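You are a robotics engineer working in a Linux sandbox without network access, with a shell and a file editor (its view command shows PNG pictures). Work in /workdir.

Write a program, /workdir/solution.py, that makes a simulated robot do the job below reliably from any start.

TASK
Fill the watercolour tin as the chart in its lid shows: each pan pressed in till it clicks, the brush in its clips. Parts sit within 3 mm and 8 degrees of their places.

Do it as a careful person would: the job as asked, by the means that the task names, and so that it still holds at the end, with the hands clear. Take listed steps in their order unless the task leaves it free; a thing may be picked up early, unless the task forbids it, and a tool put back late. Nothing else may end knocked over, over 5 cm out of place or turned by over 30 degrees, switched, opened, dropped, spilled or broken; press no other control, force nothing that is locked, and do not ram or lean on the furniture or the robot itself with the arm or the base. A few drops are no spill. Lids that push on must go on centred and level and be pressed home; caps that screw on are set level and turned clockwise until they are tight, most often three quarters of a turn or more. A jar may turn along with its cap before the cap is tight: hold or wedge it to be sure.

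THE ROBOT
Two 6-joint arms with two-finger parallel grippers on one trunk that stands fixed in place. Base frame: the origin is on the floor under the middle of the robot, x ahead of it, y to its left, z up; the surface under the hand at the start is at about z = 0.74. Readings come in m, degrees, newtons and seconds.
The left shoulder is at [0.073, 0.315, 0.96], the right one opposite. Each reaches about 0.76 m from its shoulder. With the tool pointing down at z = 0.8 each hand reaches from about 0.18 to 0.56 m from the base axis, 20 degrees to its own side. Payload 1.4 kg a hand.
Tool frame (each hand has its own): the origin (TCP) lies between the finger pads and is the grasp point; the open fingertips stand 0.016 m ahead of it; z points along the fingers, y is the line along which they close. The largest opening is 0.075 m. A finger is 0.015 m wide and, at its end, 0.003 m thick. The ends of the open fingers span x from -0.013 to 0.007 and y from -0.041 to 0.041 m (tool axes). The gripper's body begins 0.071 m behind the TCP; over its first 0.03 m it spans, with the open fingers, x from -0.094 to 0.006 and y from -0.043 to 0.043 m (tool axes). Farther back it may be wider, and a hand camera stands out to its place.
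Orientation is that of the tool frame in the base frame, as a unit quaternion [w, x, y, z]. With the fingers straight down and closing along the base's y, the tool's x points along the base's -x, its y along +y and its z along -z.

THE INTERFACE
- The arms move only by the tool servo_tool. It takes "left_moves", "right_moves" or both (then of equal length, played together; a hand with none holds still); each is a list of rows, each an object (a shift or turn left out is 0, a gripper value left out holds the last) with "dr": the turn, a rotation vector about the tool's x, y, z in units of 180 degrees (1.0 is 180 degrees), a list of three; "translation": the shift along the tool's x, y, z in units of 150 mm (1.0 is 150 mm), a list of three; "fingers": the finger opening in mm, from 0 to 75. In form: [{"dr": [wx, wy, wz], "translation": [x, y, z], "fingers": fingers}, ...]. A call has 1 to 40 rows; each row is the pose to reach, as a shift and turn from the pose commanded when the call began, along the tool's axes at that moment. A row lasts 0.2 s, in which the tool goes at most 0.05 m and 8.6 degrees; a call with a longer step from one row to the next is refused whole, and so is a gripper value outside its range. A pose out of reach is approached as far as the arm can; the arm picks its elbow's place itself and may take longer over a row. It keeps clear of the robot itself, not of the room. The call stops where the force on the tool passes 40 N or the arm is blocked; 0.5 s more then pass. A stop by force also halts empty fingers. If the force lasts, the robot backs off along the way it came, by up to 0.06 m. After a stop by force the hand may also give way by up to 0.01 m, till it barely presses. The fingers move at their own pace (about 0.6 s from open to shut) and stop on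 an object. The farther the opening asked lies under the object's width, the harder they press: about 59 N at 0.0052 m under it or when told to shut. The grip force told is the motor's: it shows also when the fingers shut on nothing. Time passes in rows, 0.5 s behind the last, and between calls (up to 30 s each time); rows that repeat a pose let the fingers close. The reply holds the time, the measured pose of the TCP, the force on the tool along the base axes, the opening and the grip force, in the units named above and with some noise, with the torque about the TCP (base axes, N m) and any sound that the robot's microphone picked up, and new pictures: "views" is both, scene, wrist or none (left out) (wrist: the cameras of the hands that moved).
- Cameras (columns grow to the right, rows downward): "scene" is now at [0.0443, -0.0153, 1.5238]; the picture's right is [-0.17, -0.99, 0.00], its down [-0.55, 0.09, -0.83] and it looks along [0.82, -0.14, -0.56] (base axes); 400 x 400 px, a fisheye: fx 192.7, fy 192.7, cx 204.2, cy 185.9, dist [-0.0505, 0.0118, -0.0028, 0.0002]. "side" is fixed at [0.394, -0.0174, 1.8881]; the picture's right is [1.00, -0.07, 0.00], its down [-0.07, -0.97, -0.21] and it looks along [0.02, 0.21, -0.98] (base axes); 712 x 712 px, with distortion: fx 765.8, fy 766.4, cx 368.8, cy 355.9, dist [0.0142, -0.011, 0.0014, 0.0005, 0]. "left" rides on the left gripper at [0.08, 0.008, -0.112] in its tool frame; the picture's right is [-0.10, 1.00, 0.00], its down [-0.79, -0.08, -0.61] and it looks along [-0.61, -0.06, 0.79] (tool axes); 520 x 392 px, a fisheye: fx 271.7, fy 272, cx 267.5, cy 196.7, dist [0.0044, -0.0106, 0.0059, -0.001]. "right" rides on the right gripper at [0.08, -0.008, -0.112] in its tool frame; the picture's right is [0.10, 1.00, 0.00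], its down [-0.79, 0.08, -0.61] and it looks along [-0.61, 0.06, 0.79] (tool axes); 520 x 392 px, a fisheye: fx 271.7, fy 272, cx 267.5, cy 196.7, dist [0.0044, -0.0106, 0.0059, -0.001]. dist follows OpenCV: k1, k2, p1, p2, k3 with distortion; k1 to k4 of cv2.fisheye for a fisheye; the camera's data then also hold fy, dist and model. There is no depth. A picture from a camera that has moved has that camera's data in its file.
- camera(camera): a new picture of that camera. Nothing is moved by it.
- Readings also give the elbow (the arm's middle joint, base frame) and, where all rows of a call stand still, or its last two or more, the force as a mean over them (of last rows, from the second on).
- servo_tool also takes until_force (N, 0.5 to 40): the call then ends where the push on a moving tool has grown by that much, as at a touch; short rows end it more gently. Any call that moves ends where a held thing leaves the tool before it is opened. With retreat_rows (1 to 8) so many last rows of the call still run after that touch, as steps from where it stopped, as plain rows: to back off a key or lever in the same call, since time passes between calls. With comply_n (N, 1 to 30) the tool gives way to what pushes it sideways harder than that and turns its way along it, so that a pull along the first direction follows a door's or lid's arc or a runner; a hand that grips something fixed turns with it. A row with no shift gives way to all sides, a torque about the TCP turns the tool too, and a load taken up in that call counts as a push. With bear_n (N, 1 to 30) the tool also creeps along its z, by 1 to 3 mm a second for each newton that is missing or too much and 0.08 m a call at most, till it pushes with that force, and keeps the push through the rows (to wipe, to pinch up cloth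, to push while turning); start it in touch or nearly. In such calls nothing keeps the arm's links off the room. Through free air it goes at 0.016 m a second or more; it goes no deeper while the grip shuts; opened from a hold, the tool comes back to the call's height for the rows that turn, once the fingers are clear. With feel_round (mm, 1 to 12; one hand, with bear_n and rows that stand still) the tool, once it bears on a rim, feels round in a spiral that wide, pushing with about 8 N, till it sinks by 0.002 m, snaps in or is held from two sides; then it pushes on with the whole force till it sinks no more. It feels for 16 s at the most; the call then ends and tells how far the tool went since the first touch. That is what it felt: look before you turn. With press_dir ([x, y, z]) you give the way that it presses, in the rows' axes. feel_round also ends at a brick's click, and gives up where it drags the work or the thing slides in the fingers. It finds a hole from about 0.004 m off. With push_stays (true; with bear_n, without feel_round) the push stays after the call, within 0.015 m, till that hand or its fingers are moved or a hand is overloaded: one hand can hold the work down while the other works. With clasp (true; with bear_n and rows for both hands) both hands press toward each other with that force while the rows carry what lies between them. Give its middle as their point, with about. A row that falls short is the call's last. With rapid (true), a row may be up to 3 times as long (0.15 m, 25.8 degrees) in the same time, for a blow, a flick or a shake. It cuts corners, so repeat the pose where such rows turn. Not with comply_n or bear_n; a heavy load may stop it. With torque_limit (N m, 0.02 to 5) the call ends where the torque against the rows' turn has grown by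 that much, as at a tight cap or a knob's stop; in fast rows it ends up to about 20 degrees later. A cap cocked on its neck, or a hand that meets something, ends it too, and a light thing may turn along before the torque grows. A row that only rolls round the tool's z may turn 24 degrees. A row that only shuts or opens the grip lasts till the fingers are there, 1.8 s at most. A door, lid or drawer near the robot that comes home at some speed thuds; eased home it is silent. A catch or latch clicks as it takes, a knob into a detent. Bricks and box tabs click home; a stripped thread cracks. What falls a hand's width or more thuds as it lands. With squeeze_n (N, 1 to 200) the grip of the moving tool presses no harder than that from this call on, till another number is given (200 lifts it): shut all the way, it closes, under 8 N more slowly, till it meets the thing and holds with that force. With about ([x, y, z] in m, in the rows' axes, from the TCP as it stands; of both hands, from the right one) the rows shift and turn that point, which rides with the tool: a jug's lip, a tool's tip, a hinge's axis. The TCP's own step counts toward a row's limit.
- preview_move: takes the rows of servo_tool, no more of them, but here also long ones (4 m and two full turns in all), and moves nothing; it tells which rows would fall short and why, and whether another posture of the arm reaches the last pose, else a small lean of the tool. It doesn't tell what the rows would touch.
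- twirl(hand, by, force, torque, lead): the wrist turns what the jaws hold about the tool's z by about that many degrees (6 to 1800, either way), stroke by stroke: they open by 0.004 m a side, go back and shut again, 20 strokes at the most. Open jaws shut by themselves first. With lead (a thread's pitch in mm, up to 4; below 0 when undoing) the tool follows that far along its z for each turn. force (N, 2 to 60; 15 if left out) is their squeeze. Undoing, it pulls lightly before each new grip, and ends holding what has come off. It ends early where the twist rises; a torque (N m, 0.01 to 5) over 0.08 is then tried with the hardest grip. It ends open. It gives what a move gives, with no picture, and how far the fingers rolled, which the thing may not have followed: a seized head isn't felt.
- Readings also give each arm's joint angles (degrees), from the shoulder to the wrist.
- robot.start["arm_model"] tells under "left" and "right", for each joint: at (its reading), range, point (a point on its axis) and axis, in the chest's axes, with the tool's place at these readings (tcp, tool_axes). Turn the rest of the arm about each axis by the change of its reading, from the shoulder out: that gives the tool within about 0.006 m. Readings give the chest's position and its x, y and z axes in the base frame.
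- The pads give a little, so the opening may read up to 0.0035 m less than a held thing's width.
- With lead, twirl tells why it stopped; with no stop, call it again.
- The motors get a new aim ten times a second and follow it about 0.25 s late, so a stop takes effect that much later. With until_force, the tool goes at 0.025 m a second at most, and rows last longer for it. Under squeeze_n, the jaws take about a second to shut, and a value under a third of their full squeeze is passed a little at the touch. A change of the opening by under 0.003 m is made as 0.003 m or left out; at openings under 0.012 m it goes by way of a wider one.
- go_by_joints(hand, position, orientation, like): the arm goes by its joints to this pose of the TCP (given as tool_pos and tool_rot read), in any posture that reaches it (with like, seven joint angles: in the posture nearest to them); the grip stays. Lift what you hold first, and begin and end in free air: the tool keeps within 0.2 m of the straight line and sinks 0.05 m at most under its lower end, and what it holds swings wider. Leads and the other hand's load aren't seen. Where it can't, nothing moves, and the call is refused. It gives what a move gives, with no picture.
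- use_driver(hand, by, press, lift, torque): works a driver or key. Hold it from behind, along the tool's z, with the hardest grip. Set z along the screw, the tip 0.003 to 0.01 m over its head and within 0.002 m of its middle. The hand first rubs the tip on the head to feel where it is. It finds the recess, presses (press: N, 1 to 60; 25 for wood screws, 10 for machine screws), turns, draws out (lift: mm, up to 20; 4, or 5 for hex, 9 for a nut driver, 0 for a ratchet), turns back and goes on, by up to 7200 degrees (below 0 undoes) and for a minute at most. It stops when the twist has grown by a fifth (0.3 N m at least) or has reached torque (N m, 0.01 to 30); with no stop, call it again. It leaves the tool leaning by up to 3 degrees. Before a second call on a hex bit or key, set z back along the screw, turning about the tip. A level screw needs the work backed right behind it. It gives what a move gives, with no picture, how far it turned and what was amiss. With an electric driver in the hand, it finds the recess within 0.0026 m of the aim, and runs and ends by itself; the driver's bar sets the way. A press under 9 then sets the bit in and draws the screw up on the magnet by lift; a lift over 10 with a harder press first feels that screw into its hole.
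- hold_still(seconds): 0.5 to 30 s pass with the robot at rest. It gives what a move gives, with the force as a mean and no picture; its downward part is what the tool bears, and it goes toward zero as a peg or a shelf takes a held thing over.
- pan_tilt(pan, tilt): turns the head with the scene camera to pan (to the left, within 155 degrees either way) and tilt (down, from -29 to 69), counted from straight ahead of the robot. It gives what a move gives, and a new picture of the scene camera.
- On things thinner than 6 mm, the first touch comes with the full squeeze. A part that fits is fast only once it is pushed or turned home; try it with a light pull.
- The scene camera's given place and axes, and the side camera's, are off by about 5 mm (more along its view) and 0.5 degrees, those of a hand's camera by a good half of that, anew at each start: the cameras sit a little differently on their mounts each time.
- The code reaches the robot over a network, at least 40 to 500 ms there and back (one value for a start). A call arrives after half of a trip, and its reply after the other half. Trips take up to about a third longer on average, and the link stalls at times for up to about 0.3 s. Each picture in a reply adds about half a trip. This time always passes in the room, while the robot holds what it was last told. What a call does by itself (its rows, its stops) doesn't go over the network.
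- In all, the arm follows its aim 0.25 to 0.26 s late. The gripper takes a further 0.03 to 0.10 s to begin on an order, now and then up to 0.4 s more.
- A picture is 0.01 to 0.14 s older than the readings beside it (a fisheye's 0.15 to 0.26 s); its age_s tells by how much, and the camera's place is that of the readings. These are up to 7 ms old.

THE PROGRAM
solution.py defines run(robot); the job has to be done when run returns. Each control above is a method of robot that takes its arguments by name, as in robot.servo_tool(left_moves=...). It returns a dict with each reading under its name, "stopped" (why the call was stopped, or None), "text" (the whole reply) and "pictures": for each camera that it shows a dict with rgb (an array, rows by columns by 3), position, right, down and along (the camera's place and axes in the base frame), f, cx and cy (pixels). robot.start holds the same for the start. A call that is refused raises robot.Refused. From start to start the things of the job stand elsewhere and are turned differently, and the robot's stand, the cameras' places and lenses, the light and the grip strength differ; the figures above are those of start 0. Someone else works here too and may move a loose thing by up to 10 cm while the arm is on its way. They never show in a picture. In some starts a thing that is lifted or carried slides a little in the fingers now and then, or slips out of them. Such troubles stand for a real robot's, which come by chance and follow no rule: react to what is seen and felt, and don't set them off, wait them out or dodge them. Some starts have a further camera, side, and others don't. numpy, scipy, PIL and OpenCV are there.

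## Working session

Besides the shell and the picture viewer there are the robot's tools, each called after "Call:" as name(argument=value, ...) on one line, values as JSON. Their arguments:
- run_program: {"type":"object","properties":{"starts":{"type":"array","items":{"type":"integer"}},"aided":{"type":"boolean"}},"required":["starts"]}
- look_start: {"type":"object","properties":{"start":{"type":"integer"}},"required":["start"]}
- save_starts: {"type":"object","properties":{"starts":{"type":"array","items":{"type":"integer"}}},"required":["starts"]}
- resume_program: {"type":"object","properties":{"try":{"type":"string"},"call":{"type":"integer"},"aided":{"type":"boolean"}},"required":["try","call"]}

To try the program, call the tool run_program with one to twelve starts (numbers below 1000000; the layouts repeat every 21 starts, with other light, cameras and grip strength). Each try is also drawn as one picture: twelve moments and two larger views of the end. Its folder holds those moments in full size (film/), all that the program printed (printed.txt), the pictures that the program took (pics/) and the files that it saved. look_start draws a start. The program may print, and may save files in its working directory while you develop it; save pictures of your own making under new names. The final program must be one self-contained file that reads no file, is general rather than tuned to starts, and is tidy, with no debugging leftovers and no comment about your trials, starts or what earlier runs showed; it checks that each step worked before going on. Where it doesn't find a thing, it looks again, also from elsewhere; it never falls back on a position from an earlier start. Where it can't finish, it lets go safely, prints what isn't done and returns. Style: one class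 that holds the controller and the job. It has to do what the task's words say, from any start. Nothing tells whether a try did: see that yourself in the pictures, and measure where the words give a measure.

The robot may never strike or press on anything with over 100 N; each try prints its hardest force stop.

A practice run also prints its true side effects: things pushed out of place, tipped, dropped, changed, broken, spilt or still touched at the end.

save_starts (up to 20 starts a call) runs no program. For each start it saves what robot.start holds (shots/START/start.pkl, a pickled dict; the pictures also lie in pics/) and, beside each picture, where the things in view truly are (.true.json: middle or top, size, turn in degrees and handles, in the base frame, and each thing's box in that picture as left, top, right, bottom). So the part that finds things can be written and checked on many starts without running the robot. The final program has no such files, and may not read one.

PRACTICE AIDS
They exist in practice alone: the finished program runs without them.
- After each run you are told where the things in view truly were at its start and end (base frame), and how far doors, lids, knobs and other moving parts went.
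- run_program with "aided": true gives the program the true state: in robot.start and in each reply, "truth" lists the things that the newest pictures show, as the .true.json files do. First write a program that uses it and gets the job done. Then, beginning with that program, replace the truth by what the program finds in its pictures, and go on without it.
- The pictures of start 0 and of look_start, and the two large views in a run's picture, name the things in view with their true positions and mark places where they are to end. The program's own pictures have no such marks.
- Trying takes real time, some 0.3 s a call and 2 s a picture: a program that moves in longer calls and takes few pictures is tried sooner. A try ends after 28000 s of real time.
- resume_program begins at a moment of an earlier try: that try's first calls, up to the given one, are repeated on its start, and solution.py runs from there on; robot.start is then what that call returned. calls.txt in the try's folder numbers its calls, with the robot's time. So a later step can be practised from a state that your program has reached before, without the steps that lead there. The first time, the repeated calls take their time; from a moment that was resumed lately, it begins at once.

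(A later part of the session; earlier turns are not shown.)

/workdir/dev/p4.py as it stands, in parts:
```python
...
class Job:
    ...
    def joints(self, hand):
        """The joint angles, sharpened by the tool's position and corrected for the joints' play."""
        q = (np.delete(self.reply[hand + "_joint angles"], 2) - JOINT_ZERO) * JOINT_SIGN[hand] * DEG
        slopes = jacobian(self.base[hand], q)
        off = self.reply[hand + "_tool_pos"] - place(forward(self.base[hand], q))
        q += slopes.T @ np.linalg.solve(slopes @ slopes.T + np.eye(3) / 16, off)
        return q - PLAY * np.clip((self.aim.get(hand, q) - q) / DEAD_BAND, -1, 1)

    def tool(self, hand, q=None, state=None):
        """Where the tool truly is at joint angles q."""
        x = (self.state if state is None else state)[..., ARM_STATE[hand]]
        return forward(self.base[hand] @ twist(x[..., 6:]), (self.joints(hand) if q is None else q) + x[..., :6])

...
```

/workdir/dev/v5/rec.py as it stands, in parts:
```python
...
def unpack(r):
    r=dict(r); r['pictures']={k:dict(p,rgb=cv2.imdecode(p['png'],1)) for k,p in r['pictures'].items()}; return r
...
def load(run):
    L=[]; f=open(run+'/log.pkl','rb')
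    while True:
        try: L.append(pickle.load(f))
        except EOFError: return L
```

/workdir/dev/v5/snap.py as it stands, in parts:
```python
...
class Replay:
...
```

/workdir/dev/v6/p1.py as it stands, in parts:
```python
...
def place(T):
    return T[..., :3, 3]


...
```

View /workdir/dev/m1.png

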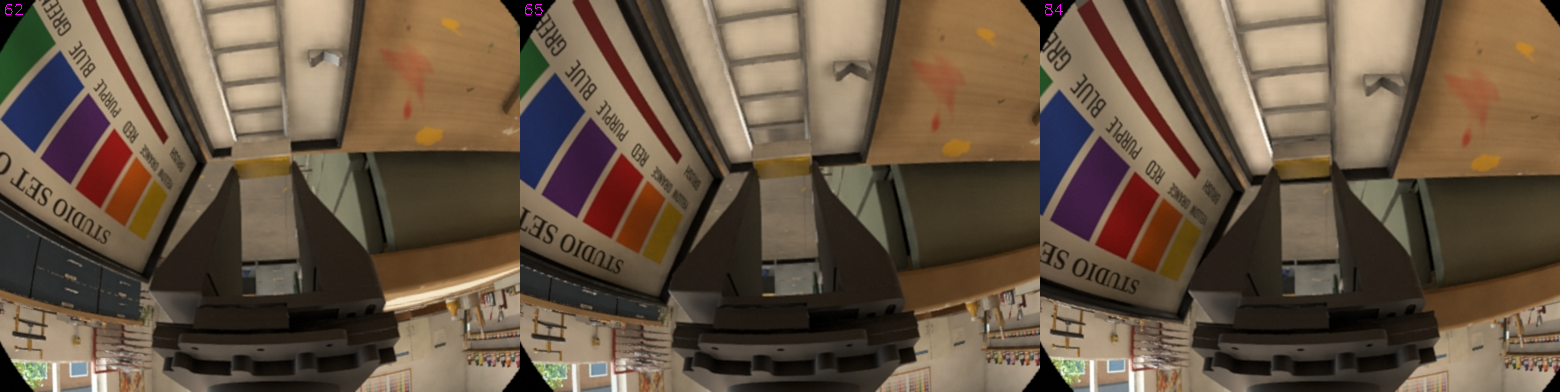

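```bash
cd /workdir/dev; cat > f5.py <<'E'
import sys,snap,dbg,p4,rec
from p4 import *
np.set_printoptions(precision=1,suppress=True,linewidth=220)
run='/workdir/runs/'+sys.argv[1]; L=rec.load(run); j=dbg.Dbg(snap.Replay(run))
for n in range(int(sys.argv[2]),int(sys.argv[3])):
    e=L[n]; x=e[3]; j.reply=rec.unpack(e[2]); j.hand=h=x['hand']; j.aim=x['qc']; j.state=x['state']; T={t['name']:t for t in e[2].get('truth',[])}
    t=T.get(dbg.PN[x['slot']]); q=j.joints(h)
    print(n,np.array(j.reply[h+'_joint angles']),'aim-q',(j.aim[h]-q)/DEG,'F',np.array(j.reply[h+'_contact_force']),'pos',np.array(j.reply[h+'_tool_pos'])*1e3,'' if not t or x['held'] is None else (np.array(t['centre'])-place(j.tool(h)@x['held']))*1e3)
E
python f5.py 034_start57 58 85
```

```text
58 [ -3.3  27.4   0.   86.6  36.5 101.8  22.7] aim-q [ -0.1  21.2   0.9 -19.2   0.6   0.5] F [ 4.7  0.1 -0.6] pos [530.8 344.9 920. ] [-3.7 -1.8 -1.7]
59 [26.2 55.5  0.  39.6 62.8 89.9 26.3] aim-q [ 29.7 -29.5  47.9 -25.   12.6  -3.2] F [-9.3  4.2 -1.8] pos [536.5  43.  910.3] [-3.5  2.7  1.2]
60 [26.2 55.5  0.  39.5 62.8 89.9 26.3] aim-q [-0.   1.4 -0.6  0.7 -1.2  0.7] F [-7.7  4.2 -2.2] pos [536.6  43.  910.4] [-5.8  0.5  0.5]
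61 [ 29.8  70.6   0.   34.3  49.  103.2  27.9] aim-q [  3.8 -13.9   4.6  14.5 -14.5  -1. ] F [-7.8  3.4  1.3] pos [582.7  21.  809. ] [-5.9  5.2  0. ]
62 [ 29.8  70.6   0.   34.3  48.8 103.2  27.9] aim-q [-0.4  1.4 -1.  -1.3  1.3  1.1] F [-5.8  5.1  0. ] pos [583.2  20.9 809.4] [-5.8  1.6  0.4]
63 [ 29.9  76.8   0.   26.7  49.7 103.7  27.9] aim-q [-0.4 -4.9  6.6 -2.2  0.8  1.1] F [-5.5  4.1 -0.6] pos [592.7  16.8 789.2] [-13.2   6.3  -2.3]
64 [ 29.8  75.3   0.   27.4  50.7 103.8  27.9] aim-q [-0.2  0.9 -0.4 -1.3  0.4  0.5] F [ 5.8 -3.  -1. ] pos [590.7  18.2 799.7] [-10.3   4.2  -2.4]
65 [ 29.8  75.3   0.   27.8  50.3 103.8  27.9] aim-q [-0.2 -1.  -1.  -0.1  0.4  0.5] F [ 6.2 -2.6 -1. ] pos [590.3  18.2 797.5] [-10.1   4.3  -1.6]
66 [ 29.8  62.3   0.   27.7  64.3 103.7  27.9] aim-q [ -0.3  12.1  -0.9 -14.2   0.5   0.5] F [ 6.  -4.2 -1. ] pos [562.6  34.4 909.5] [-7.9  3.5 -3.6]
67 [ 29.7  61.1   0.   26.8  63.7 103.7  27.8] aim-q [-0.   1.3  0.9  0.6 -0.1  0.1] F [-5.5  3.7 -1. ] pos [568.2  32.4 926.6] [-14.2   6.4 -13.4]
68 [ 29.7  62.6   0.   28.6  64.4 103.6  27.8] aim-q [-0.  -0.3 -1.  -0.2  0.   0.1] F [-1.5  0.8 -0.6] pos [560.   37.1 901.3] [-7.8  3.3 -1.4]
69 [ 56.5  32.1   0.   79.8  61.9  90.2 -34.3] aim-q [ 27.   30.2 -50.3   2.4  13.6  62.2] F [ 2.7 -4.6  0. ] pos [301.5 -19.2 904.7] [ 1.5  3.6 -0. ]
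70 [ 56.5  32.1   0.   79.9  61.9  90.2 -34.3] aim-q [-0.  -1.8  0.4 -0.6 -1.2 -0.9] F [ 3.2 -5.   0.7] pos [301.4 -19.2 904.8] [0.4 1.4 0.1]
71 [ 29.3  67.2   0.   40.9  45.6 103.7  28.2] aim-q [-27.5 -36.9  39.4  15.9 -14.7 -63.4] F [-7.2  3.9 -0.4] pos [581.   29.9 810.2] [-6.5 -2.   2.1]
72 [ 29.2  67.3   0.   40.8  45.4 103.7  28.2] aim-q [ 0.1  1.8 -1.8 -0.9  1.2  0.9] F [-8.3  4.5  0.4] pos [582.3  29.3 810.7] [-4.6 -0.3  1.4]
73 [ 29.2  74.7   0.   31.1  47.5 102.8  28.2] aim-q [ 0.  -5.8  7.9 -3.   2.1  0.9] F [ 2.  -0.7  0.1] pos [591.7  21.2 787.7] [-8.3  2.5  0.4]
74 [ 29.3  73.7   0.   31.5  48.3 102.3  28.2] aim-q [ 0.1  0.5 -0.5 -1.   1.   0.5] F [ 7.2 -4.  -1.5] pos [589.   20.9 794.5] [-8.5  2.4 -1.9]
75 [ 29.3  73.7   0.   31.8  48.2 102.3  28.2] aim-q [ 0.1 -1.6 -0.7 -0.2  0.9  0.5] F [ 6.6 -4.9 -1.2] pos [589.   20.9 793.4] [-8.3  2.2 -1.2]
76 [ 29.3  78.1   0.   25.2  52.1 102.2  28.3] aim-q [ 0.1 -6.   5.9 -4.3  1.   0.4] F [ 0.2 -0.7  3.5] pos [586.3  21.9 780.8] [-11.7   3.8   4.9]
77 [ 29.3  75.7   0.   25.9  49.9 102.5  28.2] aim-q [0.1 2.4 0.1 0.4 0.7 0.5] F [ 2.3 -1.5 -0.4] pos [598.4  16.3 804.1] [-14.4   4.7  -2.2]
78 [ 29.3  77.4   0.   26.3  49.9 102.5  28.2] aim-q [ 0.1 -1.7 -0.3  0.3  0.8  0.5] F [-5.5  3.3  1.9] pos [592.8  19.2 784.6] [-13.4   4.9   0.8]
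79 [ 29.3  76.5   0.   26.5  49.7 102.5  28.2] aim-q [ 0.1  1.3 -0.5  0.1  0.7  0.5] F [ 6.2 -2.1 -0.5] pos [595.7  18.2 793.4] [-11.9   3.2   0.4]
80 [ 29.3  76.8   0.   27.1  49.5 102.5  28.2] aim-q [ 0.1 -1.7 -1.1  0.1  0.7  0.5] F [ 6.2 -3.5 -1.6] pos [593.2  19.5 786.7] [-11.8   3.5  -1.2]
81 [ 29.2  75.3   0.   25.   49.9 102.5  28.2] aim-q [ 0.  -0.1  1.  -0.4  0.7  0.5] F [ 3.9 -2.3  1.4] pos [602.9  14.4 813.9] [-14.1   4.4  -1.1]
82 [ 29.3  76.5   0.   26.8  50.1 102.2  28.3] aim-q [ 0.1 -1.7 -0.4 -1.1  1.1  0.4] F [-7.4  4.8  0.8] pos [592.5  18.3 791.4] [-16.6   6.8  -4.7]
83 [ 29.3  78.1   0.   26.1  49.8 102.7  28.3] aim-q [ 0.1  0.1 -0.1  0.7  0.2  0.4] F [ 5.4 -3.7  1.7] pos [592.9  19.8 779.3] [-10.7   2.    5.3]
84 [ 29.3  77.5   0.   26.3  49.2 102.7  28.3] aim-q [ 0.1 -0.2 -0.3  0.1  0.6  0.4] F [ 5.1 -3.8  2.7] pos [595.2  18.3 785.2] [-13.3   4.    0.1]
```

```bash
cd /workdir; ls; ls dev; cat dev/build.sh; cat solution.py | head -30; wc -l dev/p*.py
```

```text
dev
pics
runs
shots
solution.py
start0
__pycache__
a1.py
a2.py
a3.pkl
a3.py
a4.py
a5.py
a6.py
a7.py
an1.py
an2.pkl
an2.py
an3.py
an4.py
an5.py
an6.py
an7.py
an8.pkl
an8.py
ba1.py
ba2.pkl
ba2.py
ba3.pkl
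ba3.py
ba4.pkl
ba4.py
build.sh
built.py
c2.py
cam.py
cand_a.pkl
chk.py
cl.py
col1.pkl
col1.py
col2.py
collect.py
cols.pkl
d1.py
d2.py
d3.py
d4.py
d5.py
d6.py
d7.py
data.py
dbg.py
e1.py
e11.py
e12.py
e13.py
e14.py
e2.py
e3.py
e4.py
e5.py
e6.py
e7.py
e8.py
e9.py
ed.py
ef.py
end.py
exp1.py
exp2.py
f1.py
f2.py
f3.py
f4.py
f5.py
fake.py
fb1.py
fing.py
h.py
he1.py
he2.py
head.txt
inhand.pkl
k2.py
kin.py
lag1.pkl
lag1.py
lag2.py
lag3.py
lg.sh
log009.pkl
log014.pkl
m1.png
m2.png
mont.py
mount.py
mounts.pkl
offs.pkl
ov.py
ov2.py
p1.py
p2.py
p3.py
p3_v2.py
p4.py
p4_old.py
p4_v2.py
p4_v3.py
pb2.pkl
pb2.py
pb3.py
pba.py
pf.py
reach.py
rec.py
rect.py
rl.py
s1.py
s2.py
s3.py
s4.pkl
s4.py
s5.py
show.py
snap.py
summ.py
t.png
t1.py
t10.py
t11.py
t12.py
t13.py
t14.py
t15.py
t16.py
t17.py
t18.py
t2.py
t3.py
t4.py
t4_012.pkl
t4_345.pkl
t5.py
t6.py
t7.py
t7.sh
t8.py
t9.py
tile.py
tr.py
v1.py
v2.py
v3.py
v4
v5
v6
wrapper.py
x1.py
x2.py
x3.py
#!/bin/bash
# build.sh OUT : concatenate the parts
cd /workdir/dev
python - "$1" <<'P'
import sys,re
parts=[open(f'p{i}.py').read() for i in (1,2,3,4)]
out=parts[0].rstrip('\n')+'\n'
for p in parts[1:]:
    out+='\n\n'+re.sub(r'^from p\d import \*\n+','',p).rstrip('\n')+'\n'
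open(sys.argv[1],'w').write(open('head.txt').read()+out)
P
import sys,os; sys.path.insert(0,'/workdir/dev'); os.environ['OPENBLAS_NUM_THREADS']='1'
import dbg
def run(robot): dbg.run(robot)
   192 dev/p1.py
   251 dev/p2.py
   455 dev/p3.py
   395 dev/p3_v2.py
   969 dev/p4.py
   622 dev/p4_old.py
   715 dev/p4_v2.py
   806 dev/p4_v3.py
    45 dev/pb2.py
    30 dev/pb3.py
    32 dev/pba.py
    34 dev/pf.py
  4546 total
```

```bash
cd /workdir; dev/build.sh /workdir/dev/built.py; diff dev/built.py dev/v6/solution_033.py | head; wc dev/built.py; sed -n 1,470p dev/built.py
```

```text
 1870 12387 98786 dev/built.py
"""Fill a watercolour tin as the chart in its lid shows.

The hand cameras find the tin, the pans and the brush. Each view of the tin also calibrates the arm that took it.
A thing is gripped, lined up over its slot by eye and pressed home: a pan counts as done once it has clicked, the
brush once it is seen in its clips. What cannot go straight to its slot is set down and gripped anew.
"""
from copy import copy
from types import SimpleNamespace

import cv2
import numpy as np
from scipy.optimize import linear_sum_assignment
from scipy.spatial.transform import Rotation

DEG = np.pi / 180
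UP = np.array([0.0, 0.0, 1.0])
TABLE, CABINET_TOP = 0.74, 0.852
SAFE_HEIGHT = 0.872


# ---------------------------------------------------------------- geometry

def frame(rotation=np.eye(3), origin=(0, 0, 0)):
    """Homogeneous transform(s) from rotation(s) and origin(s)."""
    rotation, origin = np.asarray(rotation, float), np.asarray(origin, float)
    T = np.zeros(np.broadcast_shapes(rotation.shape[:-2], origin.shape[:-1]) + (4, 4))
    T[..., :3, :3], T[..., :3, 3], T[..., 3, 3] = rotation, origin, 1
    return T


def shift(origin):
    return frame(origin=origin)


def spin(axis, angle):
    """Rotation(s) about a coordinate axis."""
    angle = np.asarray(angle, float)
    T = np.tile(np.eye(4), angle.shape + (1, 1))
    i, j = (axis + 1) % 3, (axis + 2) % 3
    T[..., i, i] = T[..., j, j] = np.cos(angle)
    T[..., j, i], T[..., i, j] = np.sin(angle), -np.sin(angle)
    return T


def twist(x):
    """Transform(s) from six numbers: a rotation vector and a shift."""
    x = np.asarray(x, float)
    turns = Rotation.from_rotvec(x[..., :3].reshape(-1, 3)).as_matrix()
    return frame(turns.reshape(x.shape[:-1] + (3, 3)), x[..., 3:])


def untwist(T):
    turns = Rotation.from_matrix(T[..., :3, :3].reshape(-1, 3, 3)).as_rotvec()
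    return np.concatenate([turns.reshape(T.shape[:-2] + (3,)), T[..., :3, 3]], -1)


def inverse(T):
    back = np.swapaxes(T[..., :3, :3], -1, -2)
    return frame(back, -(back @ T[..., :3, 3:])[..., 0])


def apply(T, points):
    """Points (n, 3) through transform(s) T."""
    return np.asarray(points, float) @ np.swapaxes(T[..., :3, :3], -1, -2) + T[..., None, :3, 3]


def place(T):
    return T[..., :3, 3]


def norm(v):
    return np.linalg.norm(v, axis=-1)


def unit(v):
    return v / (norm(v)[..., None] + 1e-12)


def grid(*axes):
    """All combinations of the values given, one a row."""
    return np.stack(np.meshgrid(*axes, indexing="ij"), -1).reshape(-1, len(axes)).astype(float)


# ---------------------------------------------------------------- the arms

DOWN = frame(np.diag([-1, 1, -1]))
SHOULDER = {"left": (0.06, 0.3, 0), "right": (0.06, -0.3, 0)}
JOINT_SIGN = {"left": np.array([-1, 1, 1, 1, 1, 1]), "right": np.array([1, 1, 1, 1, -1, -1])}
JOINT_ZERO = np.array([0, 0, 90, 90, 90, 0])
JOINT_LOW = np.array([-100, -88, -64, -178, -88, -118]) * DEG
JOINT_HIGH = np.array([100, 118, 85, -2, 88, 118]) * DEG
STIFFNESS = np.array([80, 80, 80, 10, 10, 10])
PLAY = np.array([0.2, 0.05, 0.03, 0.13, 0.15, 0.09]) * DEG
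DEAD_BAND = np.array([0.4, 1.3, 0.8, 1.0, 0.8, 0.8]) * DEG
RUN_UP = np.array([0, 0, 0, -0.8, 0.7, 0.7]) * DEG
FINEST_STEP = np.array([0.3, 0.2, 1, 0.09, 0.12, 0.3]) * DEG
HIP, UPPER_ARM, FOREARM, WRIST_DROP = 0.02, 0.264, (0.245, 0, 0.06), 0.074
WRIST_TO_TOOL = (0.044, 0, 0.1664)
FINGERTIP = np.array([(0.0065, 0, 0.016), (-0.004, 0, 0.016)])


def forward(base, q):
    """Tool pose(s) for joint angles q."""
    T = base @ spin(2, q[..., 0]) @ shift((HIP, 0, 0)) @ spin(1, q[..., 1]) @ shift((0, 0, UPPER_ARM))
    T = T @ spin(1, q[..., 2]) @ shift(FOREARM) @ spin(1, q[..., 3]) @ shift((0, 0, -WRIST_DROP))
    return T @ spin(0, q[..., 4]) @ spin(2, q[..., 5]) @ DOWN @ shift(WRIST_TO_TOOL)


def backward(base, T):
    """Joint angles for tool pose(s) T; out of reach, the elbow lies beyond its limit."""
    wrist = inverse(base) @ T @ shift(np.negative(WRIST_TO_TOOL)) @ DOWN
    x, y, z = np.moveaxis(place(wrist), -1, 0)
    swing = np.arctan2(y, x)
    M = spin(2, -swing) @ wrist
    lean = np.arctan2(M[..., 0, 2], M[..., 2, 2])
    out, z = np.hypot(x, y) - HIP + WRIST_DROP * np.sin(lean), z + WRIST_DROP * np.cos(lean)
    fore = np.hypot(FOREARM[0], FOREARM[2])
    bend = np.arccos(np.clip((out ** 2 + z ** 2 - UPPER_ARM ** 2 - fore ** 2) / (2 * UPPER_ARM * fore), -1, 1))
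    lift = np.arctan2(out, z) - np.arctan2(fore * np.sin(bend), UPPER_ARM + fore * np.cos(bend))
    elbow = bend - np.arctan2(FOREARM[0], FOREARM[2])
    return np.stack([swing, lift, elbow, lean - lift - elbow, -np.arcsin(np.clip(M[..., 1, 2], -1, 1)),
                     np.arctan2(M[..., 1, 0], M[..., 1, 1])], -1)


def leeway(q):
    """How far joint angles stay from their limits."""
    return np.minimum(q - JOINT_LOW, JOINT_HIGH - q).min(-1)


def rise(q, height):
    """Joint angles that lift the hand almost straight up, by turning the shoulder against the wrist."""
    wrist = 1j * UPPER_ARM * np.exp(-1j * q[..., 1]) + complex(*FOREARM[::2]) * np.exp(-1j * (q[..., 1] + q[..., 2]))
    angle = np.arcsin(np.clip((wrist.imag + height) / np.abs(wrist), -0.9, 0.9)) - np.angle(wrist)
    return np.clip(q + angle[..., None] * (0, -1, 0, 1, 0, 0), JOINT_LOW + 3 * DEG, JOINT_HIGH - 3 * DEG)


def usual_lag(q):
    """How far each joint's aim lies from the joint while it turns backwards (first row) and forwards."""
    reach = norm(place(forward(np.eye(4), q))[:2])
    return (np.outer((-1, 1), (0.6, 0.9 + 2.1 * reach, 0.85, 1.35, 1.3, 1.0)) - (0, 0.35, 0.3, 0, 0, 0)) * DEG


def jacobian(base, q):
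    """How the tool point moves with each joint."""
    points = place(forward(base, q[..., None, :] + np.vstack([np.zeros(6), 1e-5 * np.eye(6)])))
    return np.swapaxes(points[..., 1:, :] - points[..., :1, :], -1, -2) / 1e-5


def hand_balls(gap):
    """The hand as balls in the tool frame: centres and radii."""
    balls = []
    for z in (0.016, 0.011, 0.004, -0.005, -0.016, -0.03, -0.045, -0.06):
        thick = np.interp(-z, (-0.016, 0.01, 0.05), (0.0025, 0.0065, 0.02))
        back = z - 0.02
        for x in np.linspace(back + thick / 2, 0.0065 - thick / 2, 3 if z > 0.01 else 5):
            balls += [(x, side * (gap + thick) / 2, z - thick / 2, thick / 2 + 0.0004) for side in (-1, 1)]
    for z in np.arange(-0.058, 0, 0.006):
        outer = gap / 2 + np.interp(-z, (-0.016, 0.011, 0.04, 0.065), (0.0029, 0.0077, 0.0195, 0.008)) - 0.002
        balls += [(x, side * outer, z, 0.002) for x in (z - 0.019, 0.005) for side in (-1, 1)]
    balls += [(-0.097, y, -0.066, 0.01) for y in (-0.033, -0.011, 0.011, 0.033)]
    balls += [(x, y, -0.088, 0.019) for x in (-0.078, -0.055, -0.032, -0.009) for y in (-0.03, 0, 0.03)]
    balls += [(-0.044, 0, -0.125, 0.052), (-0.044, 0, -0.19, 0.06), (0.02, 0, -0.125, 0.012),
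              (0.05, 0, -0.125, 0.012), (0.087, 0, -0.121, 0.024)]
    return np.array(balls)


def clearance(poses, balls, boxes):
    """The distance from each ball, carried at each pose, to the nearest of the boxes (pose, half size)."""
    centres = apply(poses, balls[:, :3])
    least = np.full(centres.shape[:-1], np.inf)
    for pose, half in boxes:
        outside = np.abs(apply(inverse(pose), centres)) - half
        least = np.minimum(least, norm(np.maximum(outside, 0)))
    return least - balls[:, 3]


def pinches(yaws, pitches, depth):
    """Tool poses that pinch a thing at its middle from above, the fingertips reaching down to z = depth."""
    yaw, pitch = grid(yaws, pitches).T * DEG
    tools = spin(2, yaw) @ DOWN @ spin(1, -pitch) @ shift(np.outer(np.sin(pitch).clip(-0.3, 0.6), (-0.008, 0, 0)) - (-0.0005, 0, 0.0135))
    tips = apply(tools, FINGERTIP)[..., 2].min(1)
    return shift(np.outer(depth - tips, UP)) @ tools


def pokes(yaws, pitches, height):
    """Tool poses that put the lowest part of the fingertips on a thing's middle, at z = height."""
    yaw, pitch = grid(yaws, pitches).T * DEG
    tips = np.outer(np.clip(pitch / (10 * DEG), -1, 1), (0.005, 0, 0)) + (0.001, 0, 0.016)
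    return shift(height * UP) @ spin(2, yaw) @ DOWN @ spin(1, -pitch) @ shift(-tips)


LID = shift((0, 0.046, 0.013)) @ spin(0, 68 * DEG)


def tin_boxes(tin, lid):
    """The tin's tray and lid as boxes, the lid this far from wide open."""
    return [(tin @ shift((0, 0, 0.0065)), np.array([0.103, 0.0465, 0.0065])),
            (tin @ LID @ spin(0, lid) @ shift((0, 0.047, -0.004)), np.array([0.103, 0.047, 0.005]))]


# ---------------------------------------------------------------- pictures

LINEAR = ((np.arange(256) / 255) ** 2.2).astype(np.float32)
CAMERA_MOUNT = {"left": twist((-0.4966, -0.5474, 1.6017, 0.0801, 0.0078, -0.1108)),
                "right": twist((-0.5338, -0.4838, 1.4155, 0.08, -0.0079, -0.1115))}


def make_view(picture, pose):
    """A fisheye picture with its lens, its pose and the mask of pixels that show the room."""
    rgb = np.asarray(picture["rgb"], np.uint8)
    view = SimpleNamespace(rgb=rgb, pose=pose, focal=np.array([picture["f"], picture["fy"]]),
                           centre=np.array([picture["cx"], picture["cy"]]), dist=picture["dist"],
                           free=np.zeros(rgb.shape[:2], np.uint8))
    view.free[2:-2, 2:-2] = 1
    rows, columns = np.indices(rgb.shape[:2])
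    view.free[np.hypot(columns - view.centre[0], rows - view.centre[1]) > 1.02 * view.focal[0]] = 0
    return view


def lens(view, angle):
    square = angle ** 2
    return 1 + square * np.polyval(view.dist[3::-1], square)


def pixels(view, points):
    """Where points given in the camera's frame show."""
    radius = np.hypot(points[..., 0], points[..., 1]) + 1e-12
    angle = np.minimum(np.arctan2(radius, points[..., 2]), 1.5)
    return points[..., :2] * (angle * lens(view, angle) / radius)[..., None] * view.focal + view.centre


def rays(view, uv):
    """The directions of pixels in the camera's frame."""
    m = (uv - view.centre) / view.focal
    radius = angle = norm(m) + 1e-12
    for _ in range(5):
        angle = radius / lens(view, angle)
    return np.concatenate([m * (np.sin(angle) / radius)[..., None], np.cos(angle)[..., None]], -1)


def project(view, points):
    """Where points given in the base frame show."""
    return pixels(view, (points - place(view.pose)) @ view.pose[:3, :3])


def sample(image, uv, method=cv2.INTER_LINEAR):
    """The image at pixels uv (any shape); zero outside it."""
    flat = uv.reshape(-1, 2).astype(np.float32)
    padded = np.resize(flat, (len(flat) // 512 + 1, 512, 2))
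    values = cv2.remap(image, padded, None, method).reshape((-1,) + image.shape[2:])
    return values[:len(flat)].reshape(uv.shape[:-1] + image.shape[2:])


def in_sight(view, uv):
    return sample(view.free, uv, cv2.INTER_NEAREST) > 0


def cover(view, points, grow=0):
    """Take the outline of points (camera frame) out of the view's free pixels."""
    hull = cv2.convexHull(np.round(pixels(view, points)).astype(np.int32))
    cv2.fillConvexPoly(view.free, hull, 0)
    cv2.polylines(view.free, [hull], True, 0, 1 + 2 * grow)


def cover_boxes(view, boxes):
    """Mask boxes (pose in the base frame, half size)."""
    for pose, half in boxes:
        cover(view, apply(inverse(view.pose) @ pose, grid(*[np.linspace(-h, h, 2 + int(h / 0.02)) for h in half])), 1)


def cover_hand(view, mount, gap):
    """Mask the fingers and the gripper's body."""
    for side in (-1, 1):
        outline = [(x, side * (gap / 2 + y), z) for z, thick in ((0.016, 0.0025), (-0.01, 0.0075), (-0.058, 0.028))
                   for x in (z - 0.02, 0.0065) for y in (0, thick)]
        cover(view, apply(inverse(mount), outline[:8]), 2)
        cover(view, apply(inverse(mount), outline[4:]), 2)
    cover(view, apply(inverse(mount), grid((-0.094, 0.008), (-0.06, 0, 0.06), (-0.066, -0.1))), 4)


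def hidden(eye, points, boxes):
    """Which points lie behind one of the boxes as seen from the eye."""
    behind = np.zeros(len(points), bool)
    for pose, half in boxes:
        start, ends = apply(inverse(pose), [eye])[0], apply(inverse(pose), points)
        times = (np.array([-half, half])[:, None] - start) / (ends - start + 1e-12)
        enter, leave = times.min(0).max(-1), times.max(0).min(-1)
        behind |= (enter < leave) & (enter < 0.995) & (leave > 0)
    return behind


def find_edges(image, uv, normals, reach):
    """The offset along each normal to the steepest rise of the image, and the rise's contrast."""
    steps = np.arange(-reach - 1.5, reach + 1.6, 0.5)
    along = normals[:, ::-1] * (-1, 1)
    lines = uv[:, None, None] + normals[:, None, None] * steps[:, None, None] + along[:, None, None] * [[-1], [0], [1]]
    profile = sample(image, lines, cv2.INTER_CUBIC).mean(2)
    rise, steps = profile[:, 2:] - profile[:, :-2], steps[1:-1]
    row = np.arange(len(uv))
    k = (rise * np.exp(-0.5 * (steps / reach) ** 2))[:, 2:-2].argmax(1) + 2
    before, peak, after = rise[row, k - 1], rise[row, k], rise[row, k + 1]
    offset = np.clip(0.5 * (before - after) / np.minimum(before - 2 * peak + after, -1e-9), -1, 1)
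    return steps[k] + 0.5 * offset, peak / (profile[row, k + 1] + 0.01)


def edge_normals(view, pose, edges):
    """Pixels of edge points (point, tangent, bright side), and normals towards the bright side."""
    uv, ahead, bright = pixels(view, apply(pose, edges[0] + 1e-4 * np.array([0 * edges[1], edges[1], edges[2]])))
    normals = unit((ahead - uv)[:, ::-1] * (-1, 1))
    return uv, normals * np.sign(((bright - uv) * normals).sum(-1))[:, None]


def edge_points(segments):
    """Points, tangents and bright sides along segments (start, end, bright side, count)."""
    rows = [(np.add(a, np.subtract(b, a) * (i + 0.5) / n), unit(np.subtract(b, a)), side)
            for a, b, side, n in segments for i in range(n)]
    return np.array(rows, float).transpose(1, 0, 2)


def least_squares(residuals, steps, spread, offset=0.0, scale=1.0, rounds=3):
    """Robust Gauss-Newton about zero, with a prior of the given spread about -offset."""
    x = np.zeros(len(steps))
    for _ in range(rounds):
        r = residuals(x + np.vstack([np.zeros(len(x)), np.diag(steps)]))
        slopes = (r[1:] - r[0]) / np.reshape(steps, (-1, 1))
        weighted = slopes / (scale ** 2 + r[0] ** 2)
        stiffness = weighted @ slopes.T + np.diag(1 / np.square(spread))
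        tries = x - np.outer([0.5, 1, 2, 4], np.linalg.solve(stiffness, weighted @ r[0] + (x + offset) / np.square(spread)))
        costs = np.log1p((residuals(tries) / scale) ** 2).sum(1) + norm((tries + offset) / spread) ** 2
        x = tries[costs.argmin()]
    return x, stiffness


# ---------------------------------------------------------------- the tin

FLOOR, WELL_Y, WELL_PITCH, CLIP_Y = 0.0054, 0.0085, 0.022, -0.03
WELL_X = (np.arange(8) - 3.5) * WELL_PITCH
CARD = LID @ shift((0, 0, -0.0059))
SQUARES = CARD @ shift(grid(WELL_X, [0.056], [0]))
WELLS = shift(grid(WELL_X, [WELL_Y], [0.011]))
CLIPS = shift((0, CLIP_Y, 0.012))
PAN_ROW = (shift((0, WELL_Y, 0.011)), np.array([0.088, 0.016, 0.007]))


def tin_edges(eye, lid):
    """The tin's borders between black and white that show from the eye (tin frame)."""
    tray, card, hinge = [], [], LID @ spin(0, lid)
    for s in (-1, 1):
        z = FLOOR if s * eye[0] < 0.1 else 0.013
        tray.append(((s * 0.1001, -0.037, z), (s * 0.1001, 0.037, z), (-s, 0, 0), 18))
        z = FLOOR if s * eye[1] < 0.043 else 0.013
        tray.append(((-0.094, s * 0.043, z), (0.094, s * 0.043, z), (0, -s, 0), 32))
        if s * eye[0] < 0.1:
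            tray.append(((s * 0.103, -0.037, 0.013), (s * 0.103, 0.037, 0.013), (s, 0, 0), 8))
        if s * eye[0] < 0.09:
            card.append(((s * 0.0979, 0.012, 0), (s * 0.0979, 0.08, 0), (-s, 0, 0), 10))
        for x in WELL_X:
            u = 0.056 + s * 0.0159
            card.append(((x + s * 0.0097, 0.043, 0), (x + s * 0.0097, 0.069, 0), (s, 0, 0), 4))
            card.append(((x - 0.007, u, 0), (x + 0.007, u, 0), (0, s, 0), 3))
    if eye[1] < 0.043:
        tray.append(((-0.094, -0.0463, 0.013), (0.094, -0.0463, 0.013), (0, -1, 0), 16))
    card.append(((-0.09, 0.0077, 0), (0.09, 0.0077, 0), (0, 1, 0), 16))
    edges = edge_points(tray)
    edges = edges[:, ~hidden(eye, edges[0], [PAN_ROW, (hinge @ shift((0, 0.052, -0.004)), np.array([0.106, 0.046, 0.008]))])]
    if unit(eye - place(SQUARES[3])) @ hinge[:3, 2] > 0.2:
        chart = edge_points(card) @ hinge[:3, :3].T
        chart[0] += place(hinge @ inverse(LID) @ CARD)
        edges = np.concatenate([edges, chart[:, ~hidden(eye, chart[0], [PAN_ROW])]], 1)
    return edges


def fit_tin(view, image, guess, angle):
    """Fit the tin's pose and its lid's angle. The fit is good if most edges match, and sure if those of an end do too."""
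    start = pose = inverse(view.pose) @ guess
    lid = angle
    for reach in (7, 5, 3, 2, 1.5):
        edges = tin_edges(place(inverse(pose)), lid)
        uv, normals = edge_normals(view, pose, edges)
        shown = in_sight(view, uv) & in_sight(view, uv + 3 * normals) & in_sight(view, uv - 3 * normals)
        if shown.sum() < 30:
            return SimpleNamespace(pose=guess, shown=0, count=0, score=0, good=False, sure=False)
        points, uv, normals = edges[0, shown], uv[shown], normals[shown]
        offset, contrast = find_edges(image, uv, normals, reach)
        clear, swing = contrast > 0.12, np.cross((1, 0, 0), points - place(LID)) * (points[:, 2:] > 0.015)

        def residuals(x):
            moved = pixels(view, apply(pose @ twist(x[..., :6]), points + x[..., 6:, None] * swing)) - uv
            return ((moved * normals).sum(-1) - offset + 0.1)[..., clear]

        x, stiffness = least_squares(residuals, [1e-4] * 3 + [1e-5] * 3 + [1e-4], [0.03] * 3 + [0.01] * 3 + [0.02],
                                     np.r_[untwist(inverse(start) @ pose), lid - angle], reach / 4)
        misses = np.abs(residuals(x))
        pose, lid = pose @ twist(x[:6]), lid + x[6]
    good, ends = misses < 0.7, np.abs(points[:, 0]) > 0.1
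    fit = SimpleNamespace(pose=view.pose @ pose, lid=lid, shown=len(points), count=good.sum(), stiffness=stiffness)
    fit.score = (np.sqrt(contrast[clear]) * np.exp(-(misses / 0.7) ** 2)).sum()
    fit.good = fit.count > max(0.6 * fit.shown, 40)
    fit.sure = fit.good and good[ends[clear]].sum() > max(0.5 * ends.sum(), 5)
    return fit


def track_tin(view, guess, lid):
    """The best fit of the tin from a guess, and from around that if not all edges match at once."""
    image = cv2.GaussianBlur(LINEAR[view.rgb.min(2)], (0, 0), 0.7)
    fit = fit_tin(view, image, guess, lid)
    if fit.count < 0.88 * fit.shown:
        others = [fit_tin(view, image, guess @ shift(step), lid) for step in grid((-0.004, 0, 0.004), (-0.003, 0, 0.003), [0])]
        fit = max(others, key=lambda other: other.score + 2 * (other.score == fit.score))
    return fit


# ---------------------------------------------------------------- the fingers

def finger_edges(gap):
    """The fingers' outline as their own camera sees it (tool frame)."""
    segments = []
    for s in (-1, 1):
        outer, inner = np.array([[(6.5, 2.9, 16), (6.5, 7.7, -11.2), (6.8, 19.5, -40)],
                                 [(-6.6, 0, 16), (-27.3, 0.5, -10), (-46.7, 2.1, -30)]]) * (1e-3, s * 1e-3, 1e-3)
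        tip = np.array([(0.0065, s * 0.0009, 0.016), (0.0065, s * 0.002, 0.016)])
        for line, side, count in ((outer, (0, s, 0), 8), (inner, (0, -s, 0), 6), (tip, (0, 0, 1), 3)):
            line = line + (0, s * gap / 2, 0)
            segments += [(a, b, side, count) for a, b in zip(line, line[1:])]
    return edge_points(segments)


def fit_mount(views, nominal):
    """Where the camera sits on the hand, from views of the fingers at different openings; and the share that fits."""
    images = [cv2.GaussianBlur(LINEAR[view.rgb].mean(2), (0, 0), 0.7) for view in views]
    start = pose = inverse(nominal)
    for reach in (7, 5, 3, 2, 1.5, 1.5):
        found = []
        for view, image in zip(views, images):
            edges = finger_edges(view.gap)
            uv, normals = edge_normals(view, pose, edges)
            offset, contrast = find_edges(image, uv, normals, reach)
            found.append((edges[0], uv + offset[:, None] * normals, normals, contrast > 0.2))
        points, uv, normals, clear = map(np.concatenate, zip(*found))

        def residuals(x):
            return ((pixels(views[0], apply(twist(x) @ pose, points)) - uv) * normals).sum(-1)[..., clear]

        x, _ = least_squares(residuals, [1e-4] * 3 + [1e-5] * 3, [0.005] * 3 + [0.002, 0.002, 0.003],
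                             untwist(pose @ inverse(start)), reach / 5)
        share = (np.abs(residuals(x)) < 0.4).sum() / len(points)
        pose = twist(x) @ pose
    return inverse(pose), share


# ---------------------------------------------------------------- colours

# Each material: its colour beside the table's wood, and its spread in saturation, hue and brightness.
MATERIALS = {
    "yellow": ((267, 219, 52), (0.09, 0.02, 0.25)),
    "orange": ((252, 148, 76), (0.075, 0.017, 0.15)),
    "red": ((220, 68, 60), (0.1, 0.025, 0.25)),
    "purple": ((125, 76, 154), (0.065, 0.025, 0.3)),
    "blue": ((66, 87, 170), (0.1, 0.025, 0.3)),
    "green": ((60, 137, 70), (0.1, 0.035, 0.3)),
    "brown": ((153, 95, 62), (0.055, 0.013, 0.17)),
    "black": ((62, 57, 50), (0.06, 0.025, 0.3)),
    "pink": ((266, 163, 188), (0.035, 0.018, 0.22)),
    "turquoise": ((62, 160, 150), (0.09, 0.025, 0.33)),
    "white": ((185, 171, 150), (0.05, 0.014, 0.33)),
    "wood": ((199, 160, 108), (0.028, 0.013, 0.35)),
}
NAMES = list(MATERIALS)
BLACK, WHITE, WOOD = map(NAMES.index, ("black", "white", "wood"))
SHADES, SPREADS = (np.array(column, np.float32) for column in zip(*MATERIALS.values()))
```

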